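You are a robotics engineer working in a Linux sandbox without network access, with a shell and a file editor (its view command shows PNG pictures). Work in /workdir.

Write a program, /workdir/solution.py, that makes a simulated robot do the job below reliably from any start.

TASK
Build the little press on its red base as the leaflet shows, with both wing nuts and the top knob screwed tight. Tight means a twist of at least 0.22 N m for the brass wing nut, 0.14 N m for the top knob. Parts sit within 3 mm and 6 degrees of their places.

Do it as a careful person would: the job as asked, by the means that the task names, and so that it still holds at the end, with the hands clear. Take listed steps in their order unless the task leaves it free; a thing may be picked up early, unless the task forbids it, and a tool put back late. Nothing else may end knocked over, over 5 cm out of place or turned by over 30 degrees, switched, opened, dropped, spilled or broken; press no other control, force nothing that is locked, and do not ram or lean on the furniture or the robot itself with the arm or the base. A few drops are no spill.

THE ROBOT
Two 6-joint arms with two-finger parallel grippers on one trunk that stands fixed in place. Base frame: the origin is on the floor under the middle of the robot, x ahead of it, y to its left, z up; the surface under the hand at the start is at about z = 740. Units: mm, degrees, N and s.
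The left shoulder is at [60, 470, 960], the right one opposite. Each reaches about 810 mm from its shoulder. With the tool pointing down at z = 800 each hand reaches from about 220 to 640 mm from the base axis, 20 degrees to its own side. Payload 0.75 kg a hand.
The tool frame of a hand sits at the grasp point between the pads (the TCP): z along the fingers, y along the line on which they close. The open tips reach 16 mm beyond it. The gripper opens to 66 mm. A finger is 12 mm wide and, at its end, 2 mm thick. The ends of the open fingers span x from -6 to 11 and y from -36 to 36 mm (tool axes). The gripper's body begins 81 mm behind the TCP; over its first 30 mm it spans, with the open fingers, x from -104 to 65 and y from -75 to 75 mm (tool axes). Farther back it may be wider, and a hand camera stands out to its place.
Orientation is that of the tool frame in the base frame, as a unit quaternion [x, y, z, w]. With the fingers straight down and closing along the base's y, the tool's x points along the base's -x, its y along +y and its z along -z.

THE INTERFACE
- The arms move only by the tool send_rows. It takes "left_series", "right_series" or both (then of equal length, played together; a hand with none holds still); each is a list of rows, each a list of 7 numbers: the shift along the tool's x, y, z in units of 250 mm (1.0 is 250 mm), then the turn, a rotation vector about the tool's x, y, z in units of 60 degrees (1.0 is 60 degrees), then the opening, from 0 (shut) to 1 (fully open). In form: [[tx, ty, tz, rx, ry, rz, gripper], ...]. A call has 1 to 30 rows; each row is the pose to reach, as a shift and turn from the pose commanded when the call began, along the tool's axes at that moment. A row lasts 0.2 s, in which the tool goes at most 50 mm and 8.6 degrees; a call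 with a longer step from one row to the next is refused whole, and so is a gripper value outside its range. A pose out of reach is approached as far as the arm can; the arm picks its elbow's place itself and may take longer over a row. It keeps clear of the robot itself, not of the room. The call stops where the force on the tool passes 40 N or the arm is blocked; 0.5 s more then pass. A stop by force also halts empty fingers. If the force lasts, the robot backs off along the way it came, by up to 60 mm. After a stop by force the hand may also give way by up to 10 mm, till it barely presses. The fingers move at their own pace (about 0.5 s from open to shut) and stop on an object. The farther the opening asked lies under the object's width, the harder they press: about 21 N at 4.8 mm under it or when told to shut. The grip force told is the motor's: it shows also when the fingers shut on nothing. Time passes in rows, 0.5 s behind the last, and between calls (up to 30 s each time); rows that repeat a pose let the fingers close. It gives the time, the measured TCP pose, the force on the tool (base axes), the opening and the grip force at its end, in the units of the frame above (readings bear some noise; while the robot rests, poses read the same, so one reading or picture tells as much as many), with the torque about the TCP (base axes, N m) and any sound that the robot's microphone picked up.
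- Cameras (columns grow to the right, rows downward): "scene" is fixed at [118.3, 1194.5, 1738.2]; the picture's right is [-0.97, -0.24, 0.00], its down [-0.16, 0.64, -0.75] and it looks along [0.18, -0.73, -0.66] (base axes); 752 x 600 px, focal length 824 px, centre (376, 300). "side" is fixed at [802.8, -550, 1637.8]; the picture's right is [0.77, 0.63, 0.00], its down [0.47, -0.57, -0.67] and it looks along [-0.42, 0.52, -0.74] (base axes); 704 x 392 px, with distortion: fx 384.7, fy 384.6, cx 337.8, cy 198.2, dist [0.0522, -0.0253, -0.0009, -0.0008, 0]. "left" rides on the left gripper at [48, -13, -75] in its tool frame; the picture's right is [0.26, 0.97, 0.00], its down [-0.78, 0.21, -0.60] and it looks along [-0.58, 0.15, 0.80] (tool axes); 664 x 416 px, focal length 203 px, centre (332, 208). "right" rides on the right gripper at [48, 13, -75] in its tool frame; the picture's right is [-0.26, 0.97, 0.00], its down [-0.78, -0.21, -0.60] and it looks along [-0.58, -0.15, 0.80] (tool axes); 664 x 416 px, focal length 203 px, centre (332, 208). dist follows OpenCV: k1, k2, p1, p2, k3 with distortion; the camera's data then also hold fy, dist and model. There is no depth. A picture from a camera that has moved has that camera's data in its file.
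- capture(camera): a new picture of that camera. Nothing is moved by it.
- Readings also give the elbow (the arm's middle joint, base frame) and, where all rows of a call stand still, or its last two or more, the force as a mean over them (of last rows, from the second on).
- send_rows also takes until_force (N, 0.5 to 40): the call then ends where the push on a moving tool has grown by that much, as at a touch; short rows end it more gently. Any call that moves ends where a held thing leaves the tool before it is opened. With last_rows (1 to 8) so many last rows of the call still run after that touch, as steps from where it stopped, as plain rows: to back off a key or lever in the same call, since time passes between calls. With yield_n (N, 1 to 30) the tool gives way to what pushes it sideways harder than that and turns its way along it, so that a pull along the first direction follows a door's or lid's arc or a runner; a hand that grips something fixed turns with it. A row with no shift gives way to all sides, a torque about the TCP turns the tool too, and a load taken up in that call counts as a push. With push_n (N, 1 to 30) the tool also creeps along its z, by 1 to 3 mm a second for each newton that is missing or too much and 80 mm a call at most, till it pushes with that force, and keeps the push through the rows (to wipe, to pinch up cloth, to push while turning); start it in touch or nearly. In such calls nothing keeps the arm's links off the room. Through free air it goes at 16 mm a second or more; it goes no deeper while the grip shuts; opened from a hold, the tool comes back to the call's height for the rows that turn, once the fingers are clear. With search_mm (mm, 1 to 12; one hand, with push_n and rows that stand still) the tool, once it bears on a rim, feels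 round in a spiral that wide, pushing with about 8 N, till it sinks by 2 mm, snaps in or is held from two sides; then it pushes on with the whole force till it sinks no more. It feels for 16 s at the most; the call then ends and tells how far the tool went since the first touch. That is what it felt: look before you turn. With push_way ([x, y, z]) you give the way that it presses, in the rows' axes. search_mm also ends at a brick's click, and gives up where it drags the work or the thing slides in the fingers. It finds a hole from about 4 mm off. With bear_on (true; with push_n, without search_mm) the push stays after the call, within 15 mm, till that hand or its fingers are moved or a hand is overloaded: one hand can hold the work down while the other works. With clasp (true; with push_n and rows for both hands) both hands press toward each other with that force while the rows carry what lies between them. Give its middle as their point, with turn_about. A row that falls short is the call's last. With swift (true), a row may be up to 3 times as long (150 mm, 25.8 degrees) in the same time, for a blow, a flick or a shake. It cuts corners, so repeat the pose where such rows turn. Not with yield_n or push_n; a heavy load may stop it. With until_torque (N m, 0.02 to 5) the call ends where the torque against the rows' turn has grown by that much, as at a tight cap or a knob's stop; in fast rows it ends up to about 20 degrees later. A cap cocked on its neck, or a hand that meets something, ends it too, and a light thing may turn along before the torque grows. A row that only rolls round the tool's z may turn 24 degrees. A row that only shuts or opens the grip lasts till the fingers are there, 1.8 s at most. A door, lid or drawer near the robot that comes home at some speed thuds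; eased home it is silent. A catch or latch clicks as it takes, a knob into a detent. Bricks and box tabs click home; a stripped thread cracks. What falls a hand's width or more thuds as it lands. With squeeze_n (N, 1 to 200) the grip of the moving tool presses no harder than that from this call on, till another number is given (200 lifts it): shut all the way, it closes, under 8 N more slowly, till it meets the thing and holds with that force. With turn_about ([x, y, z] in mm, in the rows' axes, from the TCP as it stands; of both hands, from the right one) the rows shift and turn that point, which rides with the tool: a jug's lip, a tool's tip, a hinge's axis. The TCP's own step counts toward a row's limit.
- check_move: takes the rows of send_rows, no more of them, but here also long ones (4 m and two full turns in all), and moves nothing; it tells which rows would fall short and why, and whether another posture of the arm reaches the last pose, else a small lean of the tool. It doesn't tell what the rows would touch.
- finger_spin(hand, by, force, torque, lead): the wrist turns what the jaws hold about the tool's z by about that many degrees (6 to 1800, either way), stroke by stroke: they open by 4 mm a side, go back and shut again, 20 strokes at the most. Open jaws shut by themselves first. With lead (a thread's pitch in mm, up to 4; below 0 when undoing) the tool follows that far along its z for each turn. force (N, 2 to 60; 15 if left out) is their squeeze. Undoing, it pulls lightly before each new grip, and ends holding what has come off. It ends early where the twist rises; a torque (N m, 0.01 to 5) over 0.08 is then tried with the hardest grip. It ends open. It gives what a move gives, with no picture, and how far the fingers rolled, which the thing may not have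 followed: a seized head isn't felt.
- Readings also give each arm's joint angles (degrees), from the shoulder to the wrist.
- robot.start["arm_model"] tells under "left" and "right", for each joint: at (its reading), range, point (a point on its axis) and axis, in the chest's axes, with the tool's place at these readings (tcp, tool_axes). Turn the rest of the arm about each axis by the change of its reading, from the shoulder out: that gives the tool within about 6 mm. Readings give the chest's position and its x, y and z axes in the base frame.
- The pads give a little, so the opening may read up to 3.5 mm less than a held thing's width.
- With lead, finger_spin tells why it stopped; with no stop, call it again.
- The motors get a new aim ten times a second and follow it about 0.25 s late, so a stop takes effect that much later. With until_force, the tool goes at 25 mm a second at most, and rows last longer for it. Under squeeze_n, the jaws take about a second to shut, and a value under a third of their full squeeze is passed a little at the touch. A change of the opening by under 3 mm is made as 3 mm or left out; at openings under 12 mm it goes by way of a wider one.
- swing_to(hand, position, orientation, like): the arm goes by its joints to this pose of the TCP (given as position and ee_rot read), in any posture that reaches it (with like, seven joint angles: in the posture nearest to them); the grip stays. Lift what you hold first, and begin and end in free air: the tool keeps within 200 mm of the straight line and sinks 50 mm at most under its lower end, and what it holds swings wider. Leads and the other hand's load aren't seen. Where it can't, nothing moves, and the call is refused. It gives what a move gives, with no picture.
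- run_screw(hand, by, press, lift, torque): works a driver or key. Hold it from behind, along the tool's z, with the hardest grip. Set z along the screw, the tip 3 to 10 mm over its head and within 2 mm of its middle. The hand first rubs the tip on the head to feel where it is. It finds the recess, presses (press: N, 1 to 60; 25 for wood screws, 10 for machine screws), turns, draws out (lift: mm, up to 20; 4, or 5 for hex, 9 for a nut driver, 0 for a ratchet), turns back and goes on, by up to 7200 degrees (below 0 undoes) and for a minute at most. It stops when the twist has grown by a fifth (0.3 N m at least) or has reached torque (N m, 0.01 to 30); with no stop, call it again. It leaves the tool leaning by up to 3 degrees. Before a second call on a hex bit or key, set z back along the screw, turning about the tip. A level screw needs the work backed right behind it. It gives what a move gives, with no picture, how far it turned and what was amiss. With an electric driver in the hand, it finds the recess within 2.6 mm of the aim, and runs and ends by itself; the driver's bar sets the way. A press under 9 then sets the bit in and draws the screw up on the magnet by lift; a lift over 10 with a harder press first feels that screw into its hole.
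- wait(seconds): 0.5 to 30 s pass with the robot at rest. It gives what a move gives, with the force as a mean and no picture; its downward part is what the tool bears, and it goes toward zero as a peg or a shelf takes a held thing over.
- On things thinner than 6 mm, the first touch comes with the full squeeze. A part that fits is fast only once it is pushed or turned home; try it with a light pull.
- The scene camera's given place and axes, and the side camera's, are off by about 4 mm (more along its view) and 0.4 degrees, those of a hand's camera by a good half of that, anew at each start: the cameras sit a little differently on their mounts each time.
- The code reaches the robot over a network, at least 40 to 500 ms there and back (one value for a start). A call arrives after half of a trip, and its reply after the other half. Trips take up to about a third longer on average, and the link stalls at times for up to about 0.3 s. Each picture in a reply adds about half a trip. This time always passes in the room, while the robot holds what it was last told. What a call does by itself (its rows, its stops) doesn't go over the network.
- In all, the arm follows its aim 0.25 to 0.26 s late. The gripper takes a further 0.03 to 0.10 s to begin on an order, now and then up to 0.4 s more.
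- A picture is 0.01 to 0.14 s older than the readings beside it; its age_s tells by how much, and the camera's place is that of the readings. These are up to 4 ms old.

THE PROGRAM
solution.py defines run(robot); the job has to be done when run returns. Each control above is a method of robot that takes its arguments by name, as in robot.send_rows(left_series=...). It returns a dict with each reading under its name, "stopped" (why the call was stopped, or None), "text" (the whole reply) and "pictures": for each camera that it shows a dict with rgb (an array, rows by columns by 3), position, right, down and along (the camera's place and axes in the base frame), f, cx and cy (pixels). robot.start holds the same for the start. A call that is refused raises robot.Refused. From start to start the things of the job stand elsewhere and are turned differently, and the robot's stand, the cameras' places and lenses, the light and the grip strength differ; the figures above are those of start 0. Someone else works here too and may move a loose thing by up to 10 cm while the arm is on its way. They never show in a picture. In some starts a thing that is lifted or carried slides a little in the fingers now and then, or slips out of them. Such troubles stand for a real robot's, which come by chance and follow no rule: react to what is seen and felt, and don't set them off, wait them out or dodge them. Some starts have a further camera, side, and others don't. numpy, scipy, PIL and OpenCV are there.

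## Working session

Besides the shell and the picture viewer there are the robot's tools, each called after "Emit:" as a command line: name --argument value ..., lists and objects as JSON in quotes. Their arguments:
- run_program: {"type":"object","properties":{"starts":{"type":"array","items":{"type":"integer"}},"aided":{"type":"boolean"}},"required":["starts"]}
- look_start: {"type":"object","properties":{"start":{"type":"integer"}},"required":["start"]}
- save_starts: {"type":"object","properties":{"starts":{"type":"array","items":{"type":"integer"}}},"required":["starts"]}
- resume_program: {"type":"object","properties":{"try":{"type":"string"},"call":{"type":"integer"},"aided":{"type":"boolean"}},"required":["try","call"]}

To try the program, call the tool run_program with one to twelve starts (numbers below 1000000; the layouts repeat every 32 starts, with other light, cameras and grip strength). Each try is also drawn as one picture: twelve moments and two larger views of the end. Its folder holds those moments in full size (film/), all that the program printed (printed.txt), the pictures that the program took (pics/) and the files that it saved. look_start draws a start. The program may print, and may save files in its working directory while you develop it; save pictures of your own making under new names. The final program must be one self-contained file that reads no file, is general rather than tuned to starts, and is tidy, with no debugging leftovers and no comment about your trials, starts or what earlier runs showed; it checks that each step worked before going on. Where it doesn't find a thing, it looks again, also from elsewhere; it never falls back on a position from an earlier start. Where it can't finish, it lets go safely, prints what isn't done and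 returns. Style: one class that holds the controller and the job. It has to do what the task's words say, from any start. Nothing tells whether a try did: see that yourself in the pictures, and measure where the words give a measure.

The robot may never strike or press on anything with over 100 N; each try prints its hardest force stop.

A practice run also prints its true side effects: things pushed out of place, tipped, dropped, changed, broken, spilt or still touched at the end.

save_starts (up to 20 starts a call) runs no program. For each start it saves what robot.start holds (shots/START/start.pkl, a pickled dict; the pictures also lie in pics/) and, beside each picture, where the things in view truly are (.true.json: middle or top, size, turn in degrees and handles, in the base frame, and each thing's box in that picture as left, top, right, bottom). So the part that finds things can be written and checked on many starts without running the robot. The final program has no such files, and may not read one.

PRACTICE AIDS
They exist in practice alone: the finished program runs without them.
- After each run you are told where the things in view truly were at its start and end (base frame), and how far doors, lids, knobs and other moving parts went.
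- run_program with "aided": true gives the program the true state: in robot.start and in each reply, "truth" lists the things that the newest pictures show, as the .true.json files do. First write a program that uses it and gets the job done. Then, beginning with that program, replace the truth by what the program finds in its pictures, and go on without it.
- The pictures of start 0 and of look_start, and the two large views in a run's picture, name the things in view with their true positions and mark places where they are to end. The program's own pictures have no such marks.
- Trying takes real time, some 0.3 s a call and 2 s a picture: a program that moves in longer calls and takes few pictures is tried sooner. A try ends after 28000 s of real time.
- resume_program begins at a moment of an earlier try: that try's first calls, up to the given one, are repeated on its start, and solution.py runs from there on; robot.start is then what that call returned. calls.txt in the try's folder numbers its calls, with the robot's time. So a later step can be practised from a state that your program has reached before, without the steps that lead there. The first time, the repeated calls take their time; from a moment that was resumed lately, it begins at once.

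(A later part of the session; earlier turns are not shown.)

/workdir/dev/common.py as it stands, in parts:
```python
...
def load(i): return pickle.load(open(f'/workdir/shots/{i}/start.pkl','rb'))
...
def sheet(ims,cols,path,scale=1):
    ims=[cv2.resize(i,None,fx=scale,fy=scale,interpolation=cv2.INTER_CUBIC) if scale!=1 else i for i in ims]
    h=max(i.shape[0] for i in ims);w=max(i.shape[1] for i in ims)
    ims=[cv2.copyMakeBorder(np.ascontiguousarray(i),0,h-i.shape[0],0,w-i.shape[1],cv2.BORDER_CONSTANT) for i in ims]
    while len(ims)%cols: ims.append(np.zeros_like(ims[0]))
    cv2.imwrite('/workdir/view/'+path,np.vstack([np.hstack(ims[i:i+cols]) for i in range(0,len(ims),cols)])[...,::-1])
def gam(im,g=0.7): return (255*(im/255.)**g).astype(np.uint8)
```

View /workdir/view/a.png

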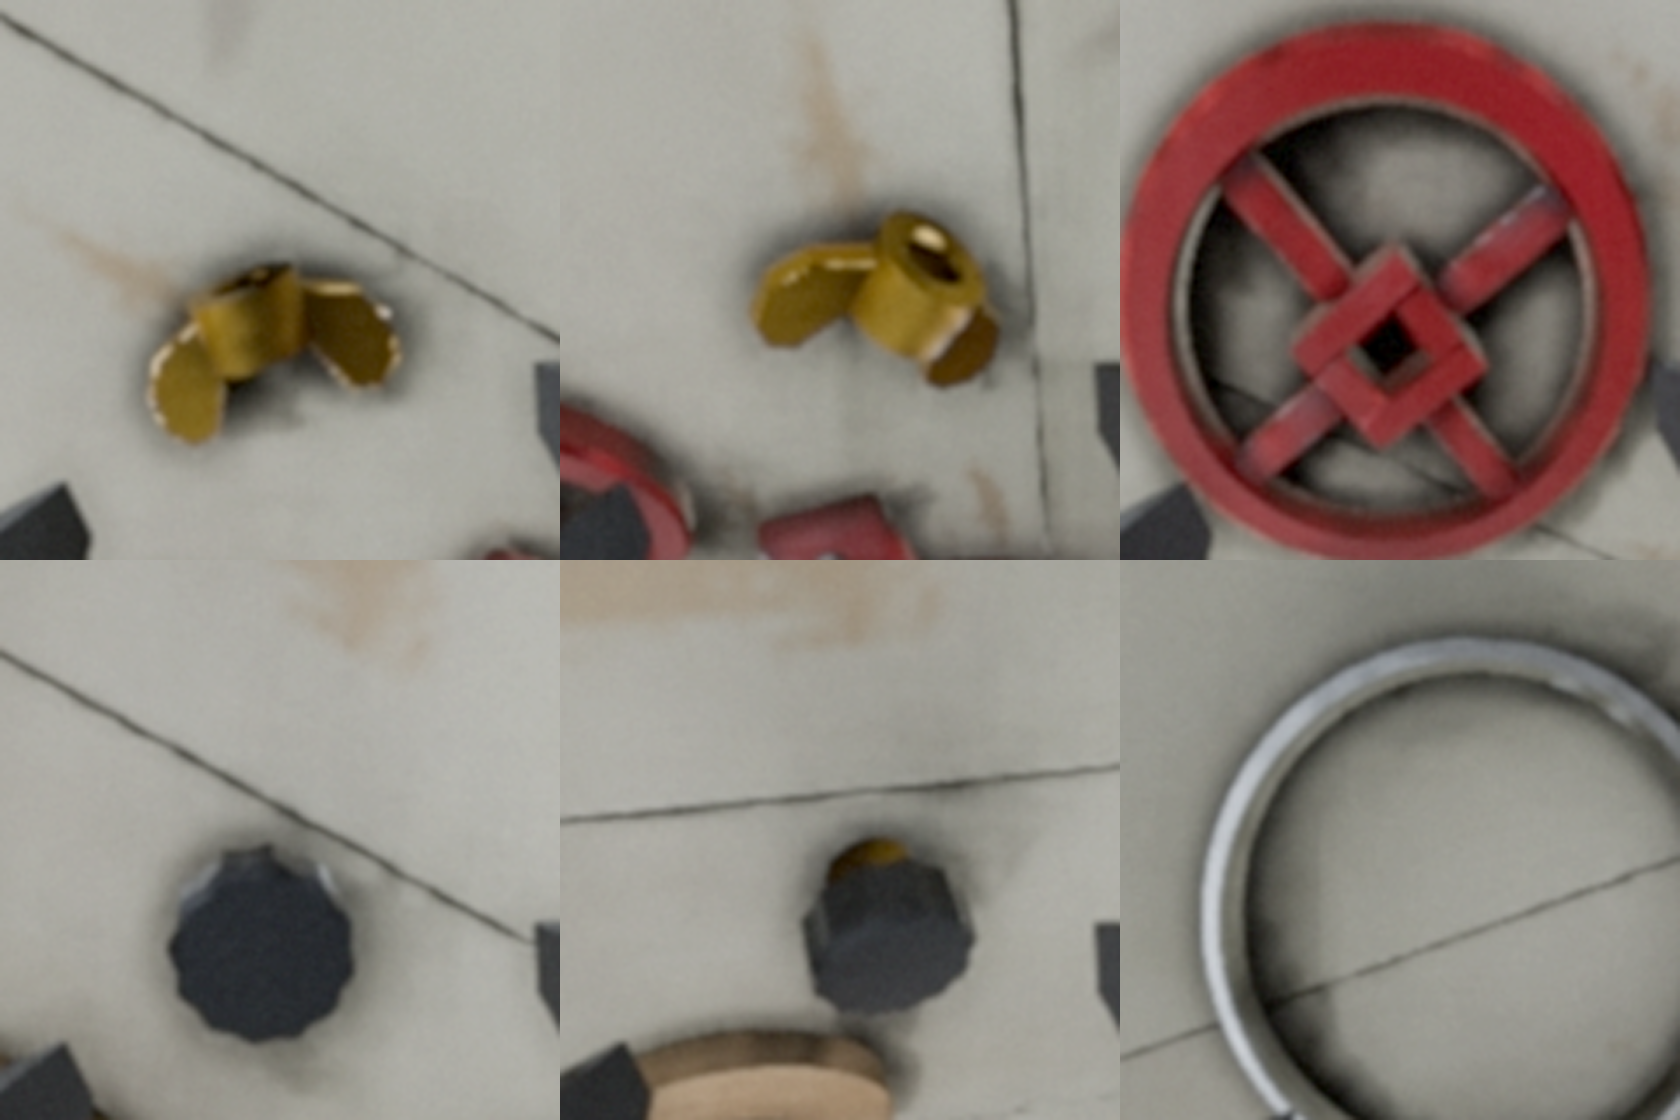

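View /workdir/view/b.png

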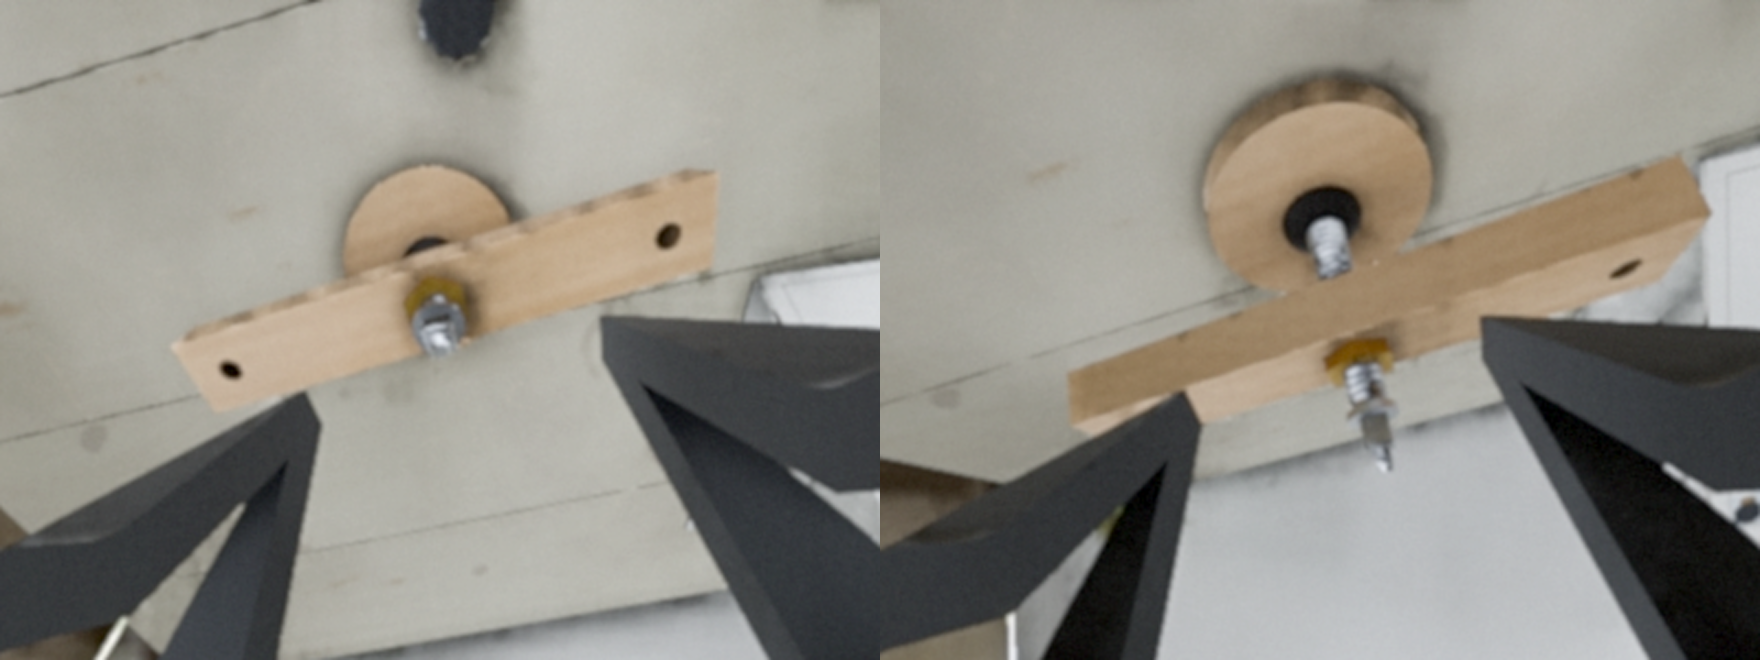

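```bash
cd /workdir && cat > dev/kin.py <<'EOF'
import pickle, time
import numpy as np, cv2
from scipy.spatial.transform import Rotation as Rot
DOWN=np.diag([-1.,1,-1])
def rot(axis,deg): return Rot.from_rotvec(np.radians(deg)*np.asarray(axis,float)/np.linalg.norm(axis)).as_matrix()
def Rz(d):
    c,s=np.cos(np.radians(d)),np.sin(np.radians(d)); return np.array([[c,-s,0],[s,c,0],[0,0,1.]])
def Ry(d):
    c,s=np.cos(np.radians(d)),np.sin(np.radians(d)); return np.array([[c,0,s],[0,1,0],[-s,0,c]])
def Rx(d):
    c,s=np.cos(np.radians(d)),np.sin(np.radians(d)); return np.array([[1,0,0],[0,c,-s],[0,s,c]])
L1,L2,L3,KINK=np.hypot(300,60),300.,200.,np.degrees(np.arctan2(60,300))
SH={'left':np.array([60,470,960.]),'right':np.array([60,-470,960.])}
SG={'left':-1,'right':1}
def canon(h,q7):
    q=np.array(q7)[[0,1,3,4,5,6]]; return q*np.array([SG[h],1,1,SG[h],1,SG[h]])
def fk(h,q):
    A=Rz(q[0]); F=A@Ry(q[1]+q[2]); R=F@Rz(q[3])@Ry(q[4])@Rz(q[5])
    return SH[h]+(A@Ry(q[1]+KINK))[:,2]*L1+F[:,2]*L2+R[:,2]*L3,R
def ik(h,p,R):
    w=p-R[:,2]*L3-SH[h]; az=np.degrees(np.arctan2(w[1],w[0])); r=np.hypot(w[0],w[1]); D=np.linalg.norm(w)
    if D>L1+L2: return None
    el=np.degrees(np.arctan2(r,w[2])); a=np.degrees(np.arccos((L1**2+D*D-L2**2)/(2*L1*D))); b=np.degrees(np.arccos((L2**2+D*D-L1**2)/(2*L2*D)))
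    q2=el-a-KINK; th=el+b
    W=(Rz(az)@Ry(th)).T@R
    q5=np.degrees(np.arctan2(W[1,2],W[0,2])); q6=np.degrees(np.arccos(np.clip(W[2,2],-1,1))); q7=np.degrees(np.arctan2(W[2,1],-W[2,0]))
    return np.array([az,q2,th-q2,q5,q6,q7])
def ok(h,p,R,maxd=600):
    q=ik(h,p,R)
    return q is not None and np.linalg.norm(p-R[:,2]*L3-SH[h])<maxd and -100<q[1]<68 and q[2]<170 and abs(q[3])<120 and 12<q[4]<122 and abs(q[5])<170
class Dev:
    def __init__(s,robot):
        s.r=robot; s.last=robot.start; s.log=[]; s.moves=[]
        s.cmd={h:s.meas(h) for h in('left','right')}
        s.grip={h:min(1.,s.last[h+'_finger_gap']/65.8) for h in('left','right')}
    def meas(s,h): return np.array(s.last[h+'_position']),Rot.from_quat(s.last[h+'_ee_rot']).as_matrix()
    def play(s,h,poses,hold=0,quiet=False,**kw):
        while poses:
            part,poses=poses[:30-hold],poses[30-hold:]
            p0,R0=s.cmd[h]
            rows=[[*(R0.T@(p-p0)/250),*(Rot.from_matrix(R0.T@R).as_rotvec(degrees=True)/60),s.grip[h]] for p,R in part]
            rows+=[rows[-1]]*hold
            s.last=s.r.send_rows(**{h+'_series':[[float(v) for v in r] for r in rows]},**kw)
            s.cmd[h]=part[-1]
            if s.last['stopped']: break
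        pm,Rm=s.meas(h)
        s.moves.append((h,s.cmd[h],{k:v for k,v in s.last.items() if k not in('pictures','text')}))
        if not quiet: print(h,'cmd',s.cmd[h][0].round(1),'err',(pm-s.cmd[h][0]).round(1),Rot.from_matrix(Rm@s.cmd[h][1].T).as_rotvec(degrees=True).round(1),'F',s.last[h+'_contact_force'],'gap',s.last[h+'_finger_gap'],'t',s.last['time_s'],s.last['stopped'])
        return s.last
    def line(s,h,p,R=None,grip=None,step=40,astep=7.5,**kw):
        p=np.array(p,float); p0,R0=s.cmd[h]
        if R is None: R=R0
        if grip is not None: s.grip[h]=grip
        w=Rot.from_matrix(R0.T@R).as_rotvec(degrees=True)
        n=int(max(1,np.ceil(np.linalg.norm(p-p0)/step),np.ceil(np.linalg.norm(w)/astep)))
        return s.play(h,[(p0+(p-p0)*k/n,R0@Rot.from_rotvec(w*k/n,degrees=True).as_matrix()) for k in range(1,n+1)],**kw)
    def path(s,h,way):
        qs=[ik(h,*s.cmd[h])]+[ik(h,*w) for w in way]; out=[]
        for a,b in zip(qs,qs[1:]):
            for n in range(1,200):
                P=[fk(h,a+(b-a)*k/n) for k in range(n+1)]
                if all(np.linalg.norm(u[0]-v[0])<45 and Rot.from_matrix(u[1].T@v[1]).magnitude()<np.radians(8.2) for u,v in zip(P,P[1:])): break
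            out+=P[1:]
        return out
    def raised(s,h,p,R,z):
        p=np.array([p[0],p[1],max(z,p[2])])
        d=SH[h]-p; d[2]=0; d/=np.linalg.norm(d)
        for k in range(60):
            if ok(h,p+d*3*k,R): return p+d*3*k,R
        return p,R
    def go(s,h,p,R,z=None,hold=1,**kw):
        p=np.array(p,float)
        if not ok(h,p,R): print('UNREACHABLE',h,p,ik(h,p,R)); return None
        way=[(p,R)]
        if z: way=[s.raised(h,*s.cmd[h],z),s.raised(h,p,R,z)]+way
        return s.play(h,s.path(h,way),hold=hold,**kw)
    def snap(s,cam,tag=''):
        r=s.r.capture(camera=cam); s.last=r
        r=dict(r); r['tag']=tag; r['cam']=cam; r['cmd']=dict(s.cmd); s.log.append(r); return r
    def view(s,h,target,dist,yaw,tilt,tag,z=None,side=0):
        R=Rz(yaw)@Rx(side)@Ry(-tilt)@DOWN
        c=np.array([48,-13 if h=='left' else 13,-75.])
        v=np.array([-0.36,0.10 if h=='left' else -0.10,0.93])
        if s.go(h,np.array(target)-R@(c+v*dist),R,z=z): s.snap(h,tag)
    def save(s):
        pickle.dump(s.log,open('log.pkl','wb')); pickle.dump(s.moves,open('moves.pkl','wb'))
EOF
python3 -c "
import sys; sys.path.insert(0,'dev')
from common import *; from kin import *
L=pickle.load(open('runs/004_start0/log.pkl','rb'))
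for r in L[::3]:
    h=r['cam']
    if h=='scene': continue
    q=canon(h,r[h+'_joint angles']); p,R=fk(h,q); pm=np.array(r[h+'_position']); Rm=Rot.from_quat(r[h+'_ee_rot']).as_matrix()
    c=r['pictures'][h]; Rc=np.array([c['right'],c['down'],c['along']]).T
    print(h,(p-pm).round(1),(ik(h,pm,Rm)-q).round(2), (Rm.T@(c['position']-pm)).round(2),(Rm.T@Rc).round(3).tolist(), c['age_s'])
print(L[0]['truth'])
for i in range(4):
    r=load(i)
    for h in ('left','right'):
        pm=np.array(r[h+'_position']); Rm=Rot.from_quat(r[h+'_ee_rot']).as_matrix();c=r['pictures'][h]; Rc=np.array([c['right'],c['down'],c['along']]).T
        print(h,(Rm.T@(c['position']-pm)).round(2),(Rm.T@Rc).round(3).tolist())
" | cut -c1-420
```

```text
Traceback (most recent call last):
  File "<string>", line 8, in <module>
    q=canon(h,r[h+'_joint angles']); p,R=fk(h,q); pm=np.array(r[h+'_position']); Rm=Rot.from_quat(r[h+'_ee_rot']).as_matrix()
              ~^^^^^^^^^^^^^^^^^^^
KeyError: 'left_joint angles'
```

```bash
cd /workdir && python3 -c "
import sys; sys.path.insert(0,'dev')
from common import *; from kin import *
L=pickle.load(open('runs/004_start0/log.pkl','rb'))
print({k:v for k,v in L[0].items() if k not in('pictures','truth','cmd')})
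print(L[0]['truth'])
print({k:v for k,v in L[0]['pictures']['left'].items() if k!='rgb'})
for i in range(4):
    r=load(i)
    for h in ('left','right'):
        pm=np.array(r[h+'_position']); Rm=Rot.from_quat(r[h+'_ee_rot']).as_matrix();c=r['pictures'][h]; Rc=np.array([c['right'],c['down'],c['along']]).T
        q=canon(h,r[h+'_joint angles']); p,R=fk(h,q)
        print(h,(p-pm).round(1),(ik(h,pm,Rm)-q).round(2),(Rm.T@(c['position']-pm)).round(2),(Rm.T@Rc).round(3).tolist())
" | cut -c1-520
```

```text
{'stopped': None, 'text': 'taken', 'taken': '', 'tag': 'base', 'cam': 'left'}
[{'name': 'drain plate', 'centre': [471.0, 288.0, 753.0], 'size': [80.0, 80.0, 27.0], 'yaw': -15.0, 'tilt': 0, 'foot_top_z': [740.0, 767.0]}, {'name': 'stave panel', 'centre': [270.0, 28.0, 780.0], 'size': [19.0, 61.0, 80.0], 'yaw': -128.0, 'tilt': 0, 'foot_top_z': [740.0, 820.0]}, {'name': 'stave panel', 'centre': [517.0, 142.0, 780.0], 'size': [19.0, 61.0, 80.0], 'yaw': -66.0, 'tilt': 0, 'foot_top_z': [740.0, 820.0]}, {'name': 'stave panel', 'centre': [296.0, 545.0, 780.0], 'size': [19.0, 61.0, 80.0], 'yaw': 10.0
{'position': array([ 336.6,  109.3, 1045.3]), 'right': array([0.5753, 0.8179, 0.0049]), 'down': array([ 0.6594, -0.4674,  0.5889]), 'along': array([ 0.4839, -0.3355, -0.8082]), 'f': 203.0, 'cx': 332.0, 'cy': 208.0, 'age_s': 0.025}
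left [ 0.2 -0.5 -0.4] [-0.02 -0.1   0.03  0.11  0.   -0.  ] [ 47.32 -12.29 -74.73] [[0.257, -0.777, -0.574], [0.966, 0.206, 0.154], [-0.001, -0.595, 0.804]]
right [0.6 0.1 0.2] [ 0.05 -0.01  0.07 -0.    0.06  0.13] [ 47.58  11.74 -75.09] [[-0.255, -0.777, -0.575], [0.967, -0.206, -0.151], [-0.001, -0.595, 0.804]]
left [ 0.  -0.8 -0.8] [ 0.01 -0.23  0.24  0.09 -0.09 -0.05] [ 48.05 -12.64 -74.9 ] [[0.255, -0.775, -0.578], [0.967, 0.205, 0.153], [-0.0, -0.598, 0.802]]
right [ 0.5  0.2 -0.2] [ 0.05 -0.14  0.14 -0.03 -0.07  0.02] [ 46.95  13.04 -74.96] [[-0.257, -0.774, -0.578], [0.966, -0.206, -0.154], [-0.0, -0.598, 0.801]]
left [-0.1 -0.2 -0.3] [ 0.05 -0.07  0.02 -0.02 -0.04 -0.05] [ 47.45 -11.95 -74.85] [[0.255, -0.775, -0.578], [0.967, 0.205, 0.152], [0.0, -0.597, 0.802]]
right [-0.4  0.1 -0.2] [-0.01 -0.   -0.02 -0.09 -0.    0.04] [ 47.48  11.83 -74.99] [[-0.257, -0.775, -0.577], [0.966, -0.206, -0.153], [-0.001, -0.597, 0.802]]
left [ 0.  -0.4 -0.2] [ 0.01 -0.09  0.09  0.05 -0.05  0.03] [ 48.17 -12.3  -74.82] [[0.257, -0.776, -0.576], [0.966, 0.206, 0.154], [-0.001, -0.596, 0.803]]
right [ 0.1  0.6 -0.6] [-0.06 -0.13  0.07  0.05  0.04  0.01] [ 47.    12.69 -74.98] [[-0.256, -0.775, -0.578], [0.967, -0.205, -0.153], [-0.0, -0.598, 0.802]]
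```

```bash
cd /workdir && python3 - <<'EOF'
s=open('dev/kin.py').read()
s=s.replace("r=s.r.capture(camera=cam); s.last=r\n        r=dict(r);","r=s.r.capture(camera=cam)\n        r={**s.last,**r};")
open('dev/kin.py','w').write(s)
EOF
cat > solution.py <<'EOF'
import sys; sys.path.insert(0,'/workdir/dev')
from kin import *
def run(robot):
    d=Dev(robot)
    B=np.array([413,55,760.])
    d.go('right',[300,-400,1050],DOWN)
    h='left'
    for dist,yaw,tilt in [(300,-50,0),(300,-140,0),(300,40,0),(300,100,0),(300,170,0),(330,-50,-15),(330,-50,25),(290,0,20),(290,-100,30)]:
        d.view(h,B,dist,yaw,tilt,'base')
    d.view(h,B+[0,0,60],280,-20,55,'base')
    d.view(h,B+[0,90,130],110,-20,55,'stud',z=1000)
    d.view(h,B+[0,90,130],110,-90,50,'stud',z=1000)
    d.view(h,B,150,0,0,'base',z=1000)
    d.view(h,B+[30,0,0],135,0,0,'base')
    d.view(h,B+[30,0,0],150,0,20,'base')
    d.line(h,d.cmd[h][0]+[0,0,150])
    d.view(h,[471,288,750],125,0,0,'plate',z=1000)
    d.view(h,[471,288,755],130,-20,50,'plate')
    for yaw,tilt in [(10,0),(100,0),(10,45),(55,40),(100,45)]:
        d.view(h,[296,545,800],140,yaw,tilt,'stave',z=950)
    d.view(h,[258,379,790],150,-30,45,'stave',z=950)
    d.view(h,[517,142,780],160,-66,45,'stave',z=950)
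    d.go(h,[680,200,930],Rz(-20)@Ry(-40)@DOWN,z=1000); d.snap(h,'leaflet')
    d.go(h,[480,450,800],DOWN,z=1000)
    for g in (1,.6,.3,.12,0):
        d.line(h,[480,450,800],grip=g,hold=3); d.snap(h,'fingers')
    d.line(h,[420,450,950],grip=1)
    d.go(h,[400,80,1000],DOWN)
    p=d.cmd[h][0].copy()
    for ax in (2,0,1):
        for k in list(range(2,21,2))+list(range(18,-1,-2)):
            e=np.zeros(3);e[ax]=k
            d.line(h,p+e,quiet=True)
    for k in range(4):
        d.last=robot.wait(seconds=1); print(d.last['left_position'],d.last['left_contact_force'])
    d.go(h,[300,400,1050],DOWN)
    h='right'
    d.view(h,[361,-326,748],200,0,0,'hoop')
    d.view(h,[361,-326,748],180,20,50,'hoop')
    for yaw,tilt in [(45,0),(135,0),(45,50),(100,45)]:
        d.view(h,[377,-133,749],118,yaw,tilt,'nut',z=930)
    d.view(h,[476,-106,746],130,30,50,'wheel',z=930)
    d.view(h,[515,-244,751],120,20,60,'knob',z=930)
    d.view(h,[602,-274,840],110,4,60,'spindle',z=950)
    d.view(h,[602,-274,790],200,4,60,'beam')
    d.view(h,[602,-274,840],130,4,0,'spindle',z=950)
    d.view(h,[602,-274,840],130,90,10,'spindle',z=950)
    for dist,yaw,tilt in [(300,50,20),(300,0,30),(300,100,30),(300,50,45)]:
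        d.view(h,B,dist,yaw,tilt,'base',z=1000)
    d.go('right',[300,-400,1050],DOWN)
    d.snap('scene')
    d.save()
EOF
```

```text
(no output)
```

Emit:
run_program --starts '[0]' --aided true

```text
start 0: the program ran to its end; ended at 188 s after 139 calls; force stops 0; side effects: none; picture: runs/005_start0/film.png
truly, at the start (base frame, mm): drain plate middle [471.0, 288.0, 753.0], turned -15.0 degrees; stave panel middle [270.0, 28.0, 780.0], turned -128.0 degrees; stave panel middle [517.0, 142.0, 780.0], turned -66.0 degrees; stave panel middle [296.0, 545.0, 780.0], turned 10.0 degrees; stave panel middle [285.0, 105.0, 780.0], turned -111.0 degrees; stave panel middle [258.0, 379.0, 780.0], turned 150.0 degrees; press hoop middle [361.0, -326.0, 748.0], turned -128.0 degrees; press beam middle [602.0, -274.0, 797.0], turned -86.0 degrees; hand wheel middle [476.0, -106.0, 746.0], turned 157.0 degrees; brass wing nut middle [377.0, -133.0, 749.0], turned 135.0 degrees; brass wing nut middle [549.0, 5.0, 749.0], turned -129.0 degrees; top knob middle [515.0, -244.0, 751.0], turned 50.0 degrees
truly, at the end (base frame, mm): drain plate middle [471.0, 288.0, 753.0], turned -15.0 degrees; stave panel middle [270.0, 28.0, 780.0], turned -128.0 degrees; stave panel middle [517.0, 142.0, 780.0], turned -66.0 degrees; stave panel middle [296.0, 545.0, 780.0], turned 10.0 degrees; stave panel middle [285.0, 105.0, 780.0], turned -111.0 degrees; stave panel middle [258.0, 379.0, 780.0], turned 150.0 degrees; press hoop middle [361.0, -326.0, 748.0], turned -128.0 degrees; press beam middle [602.0, -274.0, 797.0], turned -86.0 degrees; hand wheel middle [476.0, -106.0, 746.0], turned 157.0 degrees; brass wing nut middle [377.0, -133.0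, 749.0], turned 135.0 degrees; brass wing nut middle [549.0, 5.0, 749.0], turned -129.0 degrees; top knob middle [515.0, -244.0, 751.0], turned 50.0 degrees
   0.2] F [3.2, -0.1, -5.3] gap 65.9 t 84.6 None
left cmd [ 400.   80. 1000.] err [-0.9 -1.2  0.3] [ 0.   0.  -0.1] F [-12.9, 14.5, -6.5] gap 65.9 t 87.4 None
[401.4, 81.6, 999.8] [-12.0, 14.4, -5.7]
[401.5, 81.5, 999.8] [-10.5, 12.7, -4.1]
[401.5, 81.4, 999.9] [-8.9, 10.4, -3.5]
[401.5, 81.3, 999.9] [-9.0, 10.1, -4.1]
left cmd [ 300.  400. 1050.] err [ 0.1 -2.5 -1.4] [-0.2  0.5 -0. ] F [8.6, -2.4, 4.8] gap 65.9 t 142.5 None
right cmd [ 337. -319.  859.] err [0.5 3.4 4.8] [ 0.9 -0.5  0. ] F [1.5, 0.3, 5.3] gap 65.9 t 144.2 None
UNREACHABLE right [ 282.62851761 -349.20399794  794.52402849] [  41.00747894   21.72164387  170.30940574 -161.76217431   61.34032321
 -175.11492466]
right cmd [ 381.8 -129.9  783.7] err [1.3 1.6 6.1] [ 0.7 -0.3  0. ] F [1.9, 2.8, 4.8] gap 65.9 t 147.5 None
right cmd [ 373.9 -128.2  783.7] err [2.8 4.2 7.3] [ 0.5 -0.5 -0.2] F [2.9, 3.3, 4.8] gap 65.9 t 152.2 None
UNREACHABLE right [ 361.5396785  -150.15737778  775.55900689] [  47.58941373   29.54066668  133.73014315 -176.38531148   33.29431726
  178.64252036]
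right cmd [ 381.8 -153.1  777.5] err [1.7 3.5 5.2] [ 0.7 -0.3  0.6] F [-1.5, -0.1, 4.7] gap 65.9 t 156.3 None
UNREACHABLE right [ 446.21730426 -123.1950474   776.42320462] [  46.8226182    36.03114493  114.94880003 -146.0556486    23.39310079
  159.29159726]
UNREACHABLE right [ 487.8122873  -254.95969593  773.45692194] [  30.44744135   37.12317003  127.69744375 -167.1968039    45.12537088
  176.15822292]
UNREACHABLE right [ 582.74438036 -277.35136789  860.92461339] [  27.29198436   29.74317729  110.24869294 -130.04747636   26.57291744
  145.36965809]
UNREACHABLE right [ 493.64628123 -274.55973683  824.71539031] [  35.10300152   27.86749808  127.38488855 -136.05238132   40.13754317
  160.39900218]
right cmd [ 603.2 -273.9  885.9] err [0.8 1.9 4.7] [ 0.8 -0.1  0.1] F [2.8, 1.0, 4.8] gap 65.9 t 162.2 None
right cmd [ 602.  -280.8  885.4] err [0.9 1.6 0.9] [ 0.6  0.4 -0.3] F [9.7, 2.5, 3.9] gap 65.9 t 166.1 None
right cmd [318.9 -30.7 931.2] err [-1.7  1.3  5.8] [ 0.3 -0.5  0.2] F [0.3, 2.2, 5.2] gap 65.9 t 169.7 None
right cmd [259.   72.  906.7] err [0.6 2.1 4.9] [ 0.2 -0.5 -0.2] F [-0.2, 4.6, 4.4] gap 65.9 t 173.2 None
right cmd [423.  -99.6 906.7] err [2.5 0.5 5.3] [ 0.4 -0.5  0.3] F [2.6, 1.3, 4.9] gap 65.9 t 178.5 None
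right cmd [280.  -77.1 861.8] err [0.7 4.  7.2] [ 0.9 -0.5 -0.1] F [0.3, 1.3, 3.0] gap 65.9 t 183.0 None
right cmd [ 300. -400. 1050.] err [-0.6 -0.7 -4.7] [0.3 0.3 0.2] F [0.9, 0.9, -7.3] gap 65.9 t 187.5 None
```

```bash
cd /workdir; grep -c . runs/005_start0/printed.txt; grep UNRE runs/005_start0/printed.txt | head -4 | cut -c1-150; python3 -c "
import sys; sys.path.insert(0,'dev')
from common import *; from kin import *
np.set_printoptions(suppress=True,linewidth=200)
L=pickle.load(open('runs/005_start0/log.pkl','rb'))
print([(i,r['tag']) for i,r in enumerate(L)])
M=pickle.load(open('runs/005_start0/moves.pkl','rb'))
for h,c,r in M:
    pm=np.array(r[h+'_position']); Rm=Rot.from_quat(r[h+'_ee_rot']).as_matrix()
    qc=ik(h,*c); qm=ik(h,pm,Rm)
    if 86<r['time_s']<135 : print(c[0].round(1),(pm-c[0]).round(1),qc[:3].round(2),(qm-qc).round(2),r[h+'_contact_force'])
"
```

```text
67
UNREACHABLE left [377.96472278   3.40998789 964.        ] [-55.72694265  51.11449245  26.88536032   0.         102.00014723
UNREACHABLE left [440.16062246  -1.13644616 964.        ] None
UNREACHABLE left [475.0404842   61.32284114 964.        ] None
UNREACHABLE left [ 392.30064242   48.55405723 1002.32258751] None
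[(0, 'base'), (1, 'base'), (2, 'base'), (3, 'base'), (4, 'base'), (5, 'base'), (6, 'stud'), (7, 'stud'), (8, 'base'), (9, 'base'), (10, 'base'), (11, 'plate'), (12, 'stave'), (13, 'stave'), (14, 'stave'), (15, 'stave'), (16, 'stave'), (17, 'leaflet'), (18, 'fingers'), (19, 'fingers'), (20, 'fingers'), (21, 'fingers'), (22, 'fingers'), (23, 'hoop'), (24, 'nut'), (25, 'nut'), (26, 'nut'), (27, 'spindle'), (28, 'spindle'), (29, 'base'), (30, 'base'), (31, 'base'), (32, 'base'), (33, '')]
[ 400.   80. 1000.] [-0.9 -1.2  0.3] [-48.92  34.27  50.78] [-0.16  0.1  -0.23 -0.    0.13 -0.05] [-12.9, 14.5, -6.5]
[ 400.   80. 1002.] [-0.9 -0.6 -0.6] [-48.92  34.32  50.31] [-0.15  0.03  0.06  0.08 -0.01 -0.03] [-13.4, 14.8, -7.2]
[ 400.   80. 1004.] [-1.1 -0.5 -0.4] [-48.92  34.38  49.82] [-0.16 -0.02  0.12  0.08 -0.01 -0.04] [-12.8, 15.0, -5.3]
[ 400.   80. 1006.] [-1.3 -0.4 -1.2] [-48.92  34.45  49.33] [-0.17 -0.11  0.43  0.08 -0.23 -0.04] [-12.1, 14.5, -6.7]
[ 400.   80. 1008.] [-0.2 -0.4 -0.2] [-48.92  34.51  48.82] [-0.08 -0.04  0.1   0.09 -0.14 -0.07] [-13.4, 15.5, -6.6]
[ 400.   80. 1010.] [-0.6 -0.  -0.6] [-48.92  34.59  48.31] [-0.08 -0.05  0.2   0.08 -0.07 -0.07] [-13.0, 13.9, -6.6]
[ 400.   80. 1012.] [-0.6  0.3 -0.9] [-48.92  34.67  47.79] [-0.05  0.04  0.1   0.06  0.1  -0.04] [-13.7, 14.3, -6.6]
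[ 400.   80. 1014.] [ 0.  -0.5 -0.4] [-48.92  34.75  47.25] [-0.07  0.2  -0.27  0.08  0.16 -0.05] [-14.0, 15.1, -7.3]
[ 400.   80. 1016.] [-0.1 -0.5 -0.2] [-48.92  34.85  46.71] [-0.07  0.19 -0.29  0.08  0.19 -0.06] [-13.4, 15.7, -7.5]
[ 400.   80. 1018.] [-0.5 -0.3  0.2] [-48.92  34.94  46.15] [-0.09  0.08 -0.17  0.08  0.18 -0.08] [-13.7, 15.3, -7.5]
[ 400.   80. 1020.] [-0.5 -0.2  0.3] [-48.92  35.05  45.58] [-0.09  0.06 -0.16  0.08  0.19 -0.07] [-14.3, 15.0, -8.2]
[ 400.   80. 1018.] [ 0.2 -0.7  2.2] [-48.92  34.94  46.15] [-0.07  0.25 -0.86  0.09  0.53 -0.05] [2.8, -4.6, 5.5]
[ 400.   80. 1016.] [ 0.4 -1.   4. ] [-48.92  34.85  46.71] [-0.08  0.27 -1.24  0.1   0.73 -0.06] [-0.1, 0.5, 3.9]
[ 400.   80. 1014.] [ 0.5 -1.3  2.8] [-48.92  34.75  47.25] [-0.06  0.37 -1.19  0.01  0.65 -0.06] [3.6, -3.9, 5.3]
[ 400.   80. 1012.] [ 0.4 -1.1  2. ] [-48.92  34.67  47.79] [-0.05  0.43 -1.14 -0.    0.71 -0.05] [4.4, -4.9, 6.5]
[ 400.   80. 1010.] [ 0.6 -1.2  1.1] [-48.92  34.59  48.31] [-0.07  0.55 -1.16  0.08  0.7  -0.06] [4.7, -6.0, 5.4]
[ 400.   80. 1008.] [ 0.4 -0.8 -0.6] [-48.92  34.51  48.82] [-0.08  0.61 -0.94  0.14  0.67 -0.06] [7.6, -7.7, 5.0]
[ 400.   80. 1006.] [ 0.3 -0.8 -2.6] [-48.92  34.45  49.33] [-0.05  0.59 -0.53  0.05  0.35 -0.05] [8.2, -9.8, 5.1]
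[ 400.   80. 1004.] [ 0.2 -0.5 -4.2] [-48.92  34.38  49.82] [-0.04  0.63 -0.28  0.04  0.23 -0.03] [10.0, -11.6, 5.5]
[ 400.   80. 1002.] [ 0.2 -0.5 -3.8] [-48.92  34.32  50.31] [-0.04  0.64 -0.38  0.04  0.31 -0.03] [10.0, -11.4, 5.0]
[ 400.   80. 1000.] [ 0.2 -0.5 -4.5] [-48.92  34.27  50.78] [-0.    0.7  -0.36 -0.04  0.3  -0.01] [10.0, -10.9, 4.5]
[ 402.   80. 1000.] [-1.7 -0.6 -4.6] [-48.75  34.66  50.11] [-0.17  0.35  0.27 -0.04  0.02 -0.17] [-4.8, 6.6, -3.8]
[ 404.   80. 1000.] [-1.4 -0.  -1.4] [-48.59  35.06  49.42] [-0.17  0.03  0.21  0.14  0.09 -0.16] [-12.4, 13.8, -6.1]
[ 406.   80. 1000.] [-1.1 -0.6 -0.7] [-48.42  35.46  48.72] [-0.16  0.16 -0.14  0.07  0.23 -0.15] [-13.7, 14.2, -6.8]
[ 408.   80. 1000.] [-0.9 -1.  -0.7] [-48.26  35.87  48.  ] [-0.18  0.12 -0.07  0.08  0.04 -0.17] [-14.1, 15.4, -6.0]
[ 410.   80. 1000.] [-0.3 -0.8  0.4] [-48.09  36.29  47.26] [-0.11  0.24 -0.49  0.08  0.34 -0.1 ] [-13.7, 14.7, -6.3]
[ 412.   80. 1000.] [-0.7 -1.2  0.2] [-47.93  36.72  46.51] [-0.17  0.43 -0.79  0.07  0.61 -0.16] [-15.5, 15.5, -6.7]
[ 414.   80. 1000.] [-0.6 -0.6  0. ] [-47.77  37.15  45.74] [-0.12  0.3  -0.53  0.07  0.48 -0.22] [-15.2, 16.3, -6.6]
[ 416.   80. 1000.] [-1.4 -0.5 -0.2] [-47.61  37.6   44.94] [-0.18  0.09 -0.12  0.07  0.28 -0.17] [-14.9, 15.6, -7.1]
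[ 418.   80. 1000.] [-1.8 -0.  -0.2] [-47.45  38.06  44.13] [-0.17 -0.13  0.27  0.07  0.11 -0.16] [-14.0, 14.9, -7.5]
[ 420.   80. 1000.] [-0.9 -0.   0.5] [-47.29  38.53  43.29] [-0.1  -0.09  0.06  0.08  0.11 -0.09] [-15.4, 15.3, -7.9]
[ 418.   80. 1000.] [ 1.1 -0.   0.5] [-47.45  38.06  44.13] [ 0.06  0.38 -0.78  0.08  0.48  0.07] [-4.3, 4.1, -0.8]
[ 416.   80. 1000.] [ 2.5  0.7 -3. ] [-47.61  37.6   44.94] [ 0.26  0.84 -0.91 -0.02  0.56  0.14] [9.1, -11.2, 5.7]
[ 414.   80. 1000.] [ 1.8 -0.  -7.2] [-47.77  37.15  45.74] [ 0.1   1.25 -0.82  0.12  0.56  0.12] [14.5, -15.3, 5.1]
[ 412.   80. 1000.] [  1.8   0.2 -11.7] [-47.93  36.72  46.51] [ 0.13  1.59 -0.55  0.09  0.43  0.02] [18.6, -20.4, 5.2]
[ 410.   80. 1000.] [  2.3  -0.4 -11.1] [-48.09  36.29  47.26] [ 0.13  1.85 -1.13  0.09  0.74  0.02] [17.5, -20.6, 5.0]
[ 408.   80. 1000.] [  2.3  -0.3 -11.3] [-48.26  35.87  48.  ] [ 0.13  1.81 -1.01  0.08  0.66  0.03] [17.0, -17.3, 4.8]
[ 406.   80. 1000.] [  2.6  -0.2 -10.9] [-48.42  35.46  48.72] [ 0.17  1.85 -1.14  0.08  0.76  0.06] [17.2, -19.9, 5.3]
[ 404.   80. 1000.] [  2.6  -1.3 -11.2] [-48.59  35.06  49.42] [ 0.09  2.08 -1.49  0.07  0.88  0.1 ] [17.8, -19.9, 5.4]
[ 402.   80. 1000.] [  2.7  -1.  -10.4] [-48.75  34.66  50.11] [ 0.12  2.04 -1.56  0.07  0.99  0.13] [17.2, -19.7, 5.5]
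[ 400.   80. 1000.] [  2.3  -0.6 -11.5] [-48.92  34.27  50.78] [ 0.12  1.83 -0.97  0.07  0.61  0.13] [16.3, -19.0, 4.6]
[ 400.   82. 1000.] [  1.4  -1.5 -11.4] [-48.77  33.83  51.54] [-0.02  1.85 -1.01  0.07  0.63 -0.01] [17.2, -18.9, 6.1]
[ 400.   84. 1000.] [  0.2  -1.9 -11.2] [-48.63  33.4   52.28] [-0.18  1.62 -0.65  0.15  0.42 -0.17] [16.9, -18.5, 4.3]
[ 400.   86. 1000.] [  0.6  -2.3 -11. ] [-48.48  32.98  53.01] [-0.18  1.78 -0.95  0.15  0.56 -0.28] [16.5, -18.3, 4.5]
[ 400.   88. 1000.] [  0.   -2.9 -11.2] [-48.33  32.56  53.72] [-0.25  1.7  -0.77  0.08  0.37 -0.24] [12.5, -15.7, 1.7]
[ 400.   90. 1000.] [  0.6  -2.8 -11. ] [-48.18  32.15  54.42] [-0.19  1.94 -1.21  0.07  0.74 -0.3 ] [15.9, -18.8, 4.6]
[ 400.   92. 1000.] [ -0.3  -2.1 -10.5] [-48.03  31.74  55.11] [-0.25  1.55 -0.63  0.16  0.47 -0.24] [15.6, -18.1, 3.8]
[ 400.   94. 1000.] [  0.5  -1.9 -10.9] [-47.88  31.35  55.79] [-0.14  1.57 -0.57  0.09  0.31 -0.13] [16.7, -17.8, 2.8]
[ 400.   96. 1000.] [ -0.1  -2.4 -10.9] [-47.73  30.95  56.45] [-0.23  1.55 -0.54  0.1   0.29 -0.22] [15.7, -17.3, 4.4]
[ 400.   98. 1000.] [  0.5  -2.2 -10.6] [-47.57  30.56  57.11] [-0.17  1.62 -0.7   0.1   0.39 -0.16] [15.5, -17.3, 4.3]
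[ 400.  100. 1000.] [  1.1  -1.9 -10.8] [-47.42  30.18  57.75] [-0.1   1.66 -0.73  0.11  0.37 -0.09] [15.1, -16.3, 3.9]
[ 400.   98. 1000.] [  1.1   0.1 -10.7] [-47.57  30.56  57.11] [ 0.06  1.28 -0.1   0.11  0.13  0.06] [7.3, -7.4, -1.5]
[ 400.   96. 1000.] [ 0.9  1.3 -9.7] [-47.73  30.95  56.45] [ 0.13  0.87  0.4   0.11 -0.12  0.13] [-3.3, 3.8, -6.4]
[ 400.   94. 1000.] [ 1.3  1.4 -5. ] [-47.88  31.35  55.79] [ 0.23  0.5   0.11 -0.03  0.04  0.23] [-6.9, 9.3, -5.6]
[ 400.   92. 1000.] [ 0.9  1.9 -2.3] [-48.03  31.74  55.11] [ 0.23  0.06  0.35 -0.02 -0.08  0.22] [-10.6, 12.2, -5.2]
[ 400.   90. 1000.] [ 0.8  1.1 -0.9] [-48.18  32.15  54.42] [ 0.12 -0.01  0.19  0.08 -0.09  0.12] [-12.1, 15.1, -5.4]
[ 400.   88. 1000.] [ 0.2  1.4 -0.9] [-48.33  32.56  53.72] [ 0.06 -0.1   0.35  0.15 -0.07  0.07] [-12.3, 13.9, -6.7]
[ 400.   86. 1000.] [ 1.   2.  -0.2] [-48.48  32.98  53.01] [ 0.2  -0.15  0.3   0.08 -0.06  0.09] [-12.6, 14.2, -6.9]
[ 400.   84. 1000.] [ 2.   1.5 -0.3] [-48.63  33.4   52.28] [ 0.22  0.22 -0.32  0.15  0.27  0.12] [-12.0, 14.7, -6.0]
[ 400.   82. 1000.] [ 1.7  1.7 -0.8] [-48.77  33.83  51.54] [ 0.24  0.02  0.11  0.08 -0.05  0.24] [-12.6, 14.0, -5.9]
[ 400.   80. 1000.] [ 1.4  1.7 -0.4] [-48.92  34.27  50.78] [ 0.21 -0.03  0.12  0.08 -0.01  0.22] [-13.6, 15.5, -6.8]
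```

```bash
cd /workdir && python3 -c "
import sys; sys.path.insert(0,'dev')
from common import *; from kin import *
np.set_printoptions(suppress=True,linewidth=200)
M=pickle.load(open('runs/005_start0/moves.pkl','rb'))
for h,c,r in M:
    qc=ik(h,*c); qm=canon(h,r[h+'_joint angles'])
    if not 86<r['time_s']<135 or int(r['time_s']*10)%4==0: print(h[0],qc.round(0),(qm-qc).round(1),(fk(h,qm)[0]-r[h+'_position']).round(1))
L=pickle.load(open('runs/005_start0/log.pkl','rb'))
im=lambda i:L[i]['pictures'][L[i]['cam']]['rgb']
sheet([gam(im(i))[0:260,190:470] for i in (12,13,14,15,16,11)],3,'a.png',2)
sheet([gam(im(i))[0:300,130:530] for i in (5,6,7,10)],2,'b.png',2)
"
```

```text
r [ 16. -21. 113.  -0.  88.  16.] [-0.3  0.3 -0.1  0.6  0.2 -0.1] [0.3 0.  0.1]
l [-52.  26.  71.   0.  83.  -2.] [ 0.1  0.1 -0.3  0.1  0.6 -0.1] [ 0.2 -0.3 -0.7]
l [-43.  38.  51.  -0.  91.  97.] [ 0.   0.1  0.   0.1 -0.1 -0.1] [ 0.3 -0.3 -0.4]
l [-53.  -5. 123.   2.  37.  -5.] [ 0.1  0.8 -0.7  0.1  0.5  0.4] [ 0.3 -0.4  0. ]
l [-69.  24.  85.  21.  65. -77.] [-0.  -0.   0.3  0.3 -0.1 -0.1] [ 0.4 -0.5 -0.6]
l [-24.  19. 101. -35.  58.  95.] [ 0.1  1.4 -0.7  0.2  0.4 -0.2] [ 0.5  0.  -0.6]
l [ -86.   14.  129.   84.   49. -133.] [ 0.2  1.2 -0.6 -0.   0.3  0.1] [ 0.2 -0.2 -0.6]
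l [ -55.   10.  126.  101.   29. -124.] [ 0.  -0.3 -0.4 -0.8  0.2  0.7] [ 0.4 -0.2 -0.7]
l [-24.  18. 110. -66.  50. 110.] [-0.  -0.3 -0.7  0.4  0.4 -0.3] [ 0.4 -0.7 -0. ]
l [-50.  47.  63.   0.  71. -50.] [ 0.1  0.4 -1.5 -0.1  0.9  0.2] [ 0.1 -0.3 -0.4]
l [-47.  53.  53.   0.  74. -47.] [ 0.1  0.4 -0.4 -0.   0.4 -0.1] [ 0.3 -0.2 -0.5]
l [-55.  41.  77.  21.  52. -67.] [-0.   1.9 -0.9 -0.   0.7  0.1] [ 0.5 -0.5 -0.4]
l [-55.  31.  64.  17.  74. -59.] [-0.1  1.8  0.3  0.3  0.1 -0.5] [-0.1 -0.5 -0.9]
l [-24.  34.  95.  -0.  52. -24.] [ 0.2  0.2 -0.6 -0.4  0.3  0.3] [-0.1 -0.2 -0.5]
l [ 17.  -6. 140.   0.  46.   7.] [-0.1  0.4 -0.4 -0.8  0.1  0.4] [ 0.4  0.2 -0.3]
l [ 17.  -5. 139.   0.  46. -83.] [ 0.4 -0.5 -0.2 -1.1  0.4  0.9] [ 0.6  0.5 -0.3]
l [ -23.   -7.  161.   71.   42. -141.] [-0.1 -0.3 -0.4 -0.1 -0.3 -0.2] [ 0.7 -0.3  0.3]
l [ -21.   14.  134.   42.   65. -151.] [ 0.1 -0.4 -0.8 -0.7 -0.   0.8] [ 0.3 -0.  -0.2]
l [-21.  30. 109. -79.  30. 112.] [ 0.   0.1 -0.6 -0.1  0.  -0.1] [ 0.1 -0.3 -0.6]
l [-24.  44.  55.   4.  41.  -7.] [ 0.3  0.1 -0.6 -0.3  0.6  0.5] [ 0.5  0.4 -0.8]
l [ -3.  28. 103.   0.  49.  -3.] [ 0.  -0.3 -0.4 -0.8  0.8  0.3] [ 0.1  0.2 -0.5]
l [ -3.  28. 103.   0.  49.  -3.] [ 0.  -0.2 -0.4 -0.8  0.8  0.3] [ 0.1  0.3 -0.8]
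l [ -3.  28. 103.   0.  49.  -3.] [-0.1 -0.2 -0.4 -0.7  0.8  0. ] [ 0.4  0.  -0.3]
l [ -3.  28. 103.   0.  49.  -3.] [-0.2 -0.2 -0.4 -0.6  0.8  0. ] [ 0.5 -0.1 -0. ]
l [ -3.  28. 103.   0.  49.  -3.] [-0.2 -0.1 -0.4 -0.9  0.8  0.3] [ 0.3  0.1 -0.6]
l [ -3.  28. 103.   0.  49.  -3.] [-0.2 -0.1 -0.3 -0.7  0.5  0. ] [ 0.6 -0.3 -0.7]
l [ -3.   4. 107.   0.  69.  -3.] [ 0.2  0.6  0.5 -0.8 -0.1  0.4] [ 0.2 -0.2 -0.2]
l [-49.  35.  48.   0.  97. -49.] [-0.1  0.1 -0.  -0.  -0.  -0.1] [ 0.1 -0.6 -0.4]
l [-49.  35.  46.   0.  99. -49.] [-0.1  0.3 -0.3 -0.   0.3  0. ] [ 0.1 -0.3 -0.7]
l [-49.  35.  46.   0.  99. -49.] [-0.1  0.2 -0.3 -0.   0.2  0. ] [ 0.  -0.4 -0.2]
l [-49.  35.  46.   0.  99. -49.] [-0.1  0.3 -0.7 -0.   0.4  0. ] [-0.2 -0.5 -0.6]
l [-48.  35.  49.   0.  96. -48.] [-0.2  0.1 -0.  -0.   0.1 -0.2] [-0.2 -0.4 -0.5]
l [-48.  36.  48.   0.  96. -48.] [-0.1  0.2 -0.2 -0.   0.2 -0.1] [ 0.   0.  -0.4]
l [-48.  36.  47.   0.  96. -48.] [-0.1  0.2 -0.5 -0.   0.2 -0.1] [-0.  -0.3  0.1]
l [-48.  36.  47.   0.  96. -48.] [ 0.1  1.9 -1.2 -0.   0.6  0.2] [-0.1 -0.7 -0.4]
l [-48.  36.  48.   0.  96. -48.] [ 0.2  1.8 -0.9 -0.   0.5  0.2] [ 0.2 -0.3 -0.8]
l [-48.  35.  49.   0.  96. -48.] [ 0.2  1.8 -1.1 -0.   0.7  0.2] [ 0.3 -0.  -0.1]
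l [-48.  31.  56.   0.  93. -48.] [-0.2  1.6 -0.7 -0.   0.3 -0.2] [ 0.4 -0.2 -0.3]
l [-48.  31.  57.   0.  92. -48.] [-0.1  1.7 -0.7 -0.   0.4 -0.1] [ 0.1 -0.1 -1. ]
l [-47.  30.  58.   0.  92. -47.] [-0.1  1.8 -0.9 -0.   0.4 -0.1] [ 0.2 -0.6 -0.2]
l [-48.  31.  57.   0.  92. -48.] [ 0.1  1.4 -0.3 -0.   0.2  0.1] [ 0.2 -0.6 -0.3]
l [-16. -21. 113.  -0.  88. -16.] [-0.3  0.5 -0.1 -0.3 -0.  -0.2] [ 0.5 -0.3  0.1]
r [ 29.   5. 125.  -0.  50.  29.] [ 0.1 -0.6 -0.3  0.8  0.2 -0.5] [ 0.2  0.1 -0.4]
r [47. 37. 90. -0. 53.  2.] [-0.1 -0.6 -0.1  0.4 -0.1 -0.4] [ 0.2  0.6 -0.7]
r [ 47.  36.  91.  -0.  53. -88.] [ 0.1 -0.3 -1.   0.   0.6  0.2] [ 0.4  0.1 -0.7]
r [  27.   36.  111.   72.   45. -132.] [ 0.2 -0.1 -0.9 -0.3  0.7  0.2] [ 0.5  0.4 -0.5]
r [20. 54. 37. -0. 89. 16.] [-0.   0.2 -1.3  0.7  0.6 -0.2] [ 0.3  0.5 -0.2]
r [ 16.  49.  47.  10.  82. -75.] [-0.   0.7 -1.4  0.5  0.9  0.4] [ 0.1  0.4 -0.5]
r [61. 20. 89. -5. 51. 13.] [ 0.4 -0.5 -0.2 -0.3  0.1  0.1] [ 0.   0.6 -0.5]
r [ 80.  45.  54. -30.  77.  86.] [ 0.2  0.3 -1.4 -0.3  0.8 -0.2] [-0.4  0.3 -0.4]
r [ 36.  28.  86.  32.  57. -80.] [-0.2 -0.  -0.7  0.1  0.5 -0.4] [-0.2  0.2 -1.1]
r [  66.   13.  129. -117.   12.  128.] [ 0.3 -0.4 -0.7  1.1  0.2 -0.9] [ 0.   0.9 -0.4]
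r [ 16. -21. 113.   0.  88.  16.] [-0.5  0.1  0.9  0.5 -0.7 -0.9] [ 0.1  0.3 -0.1]
```

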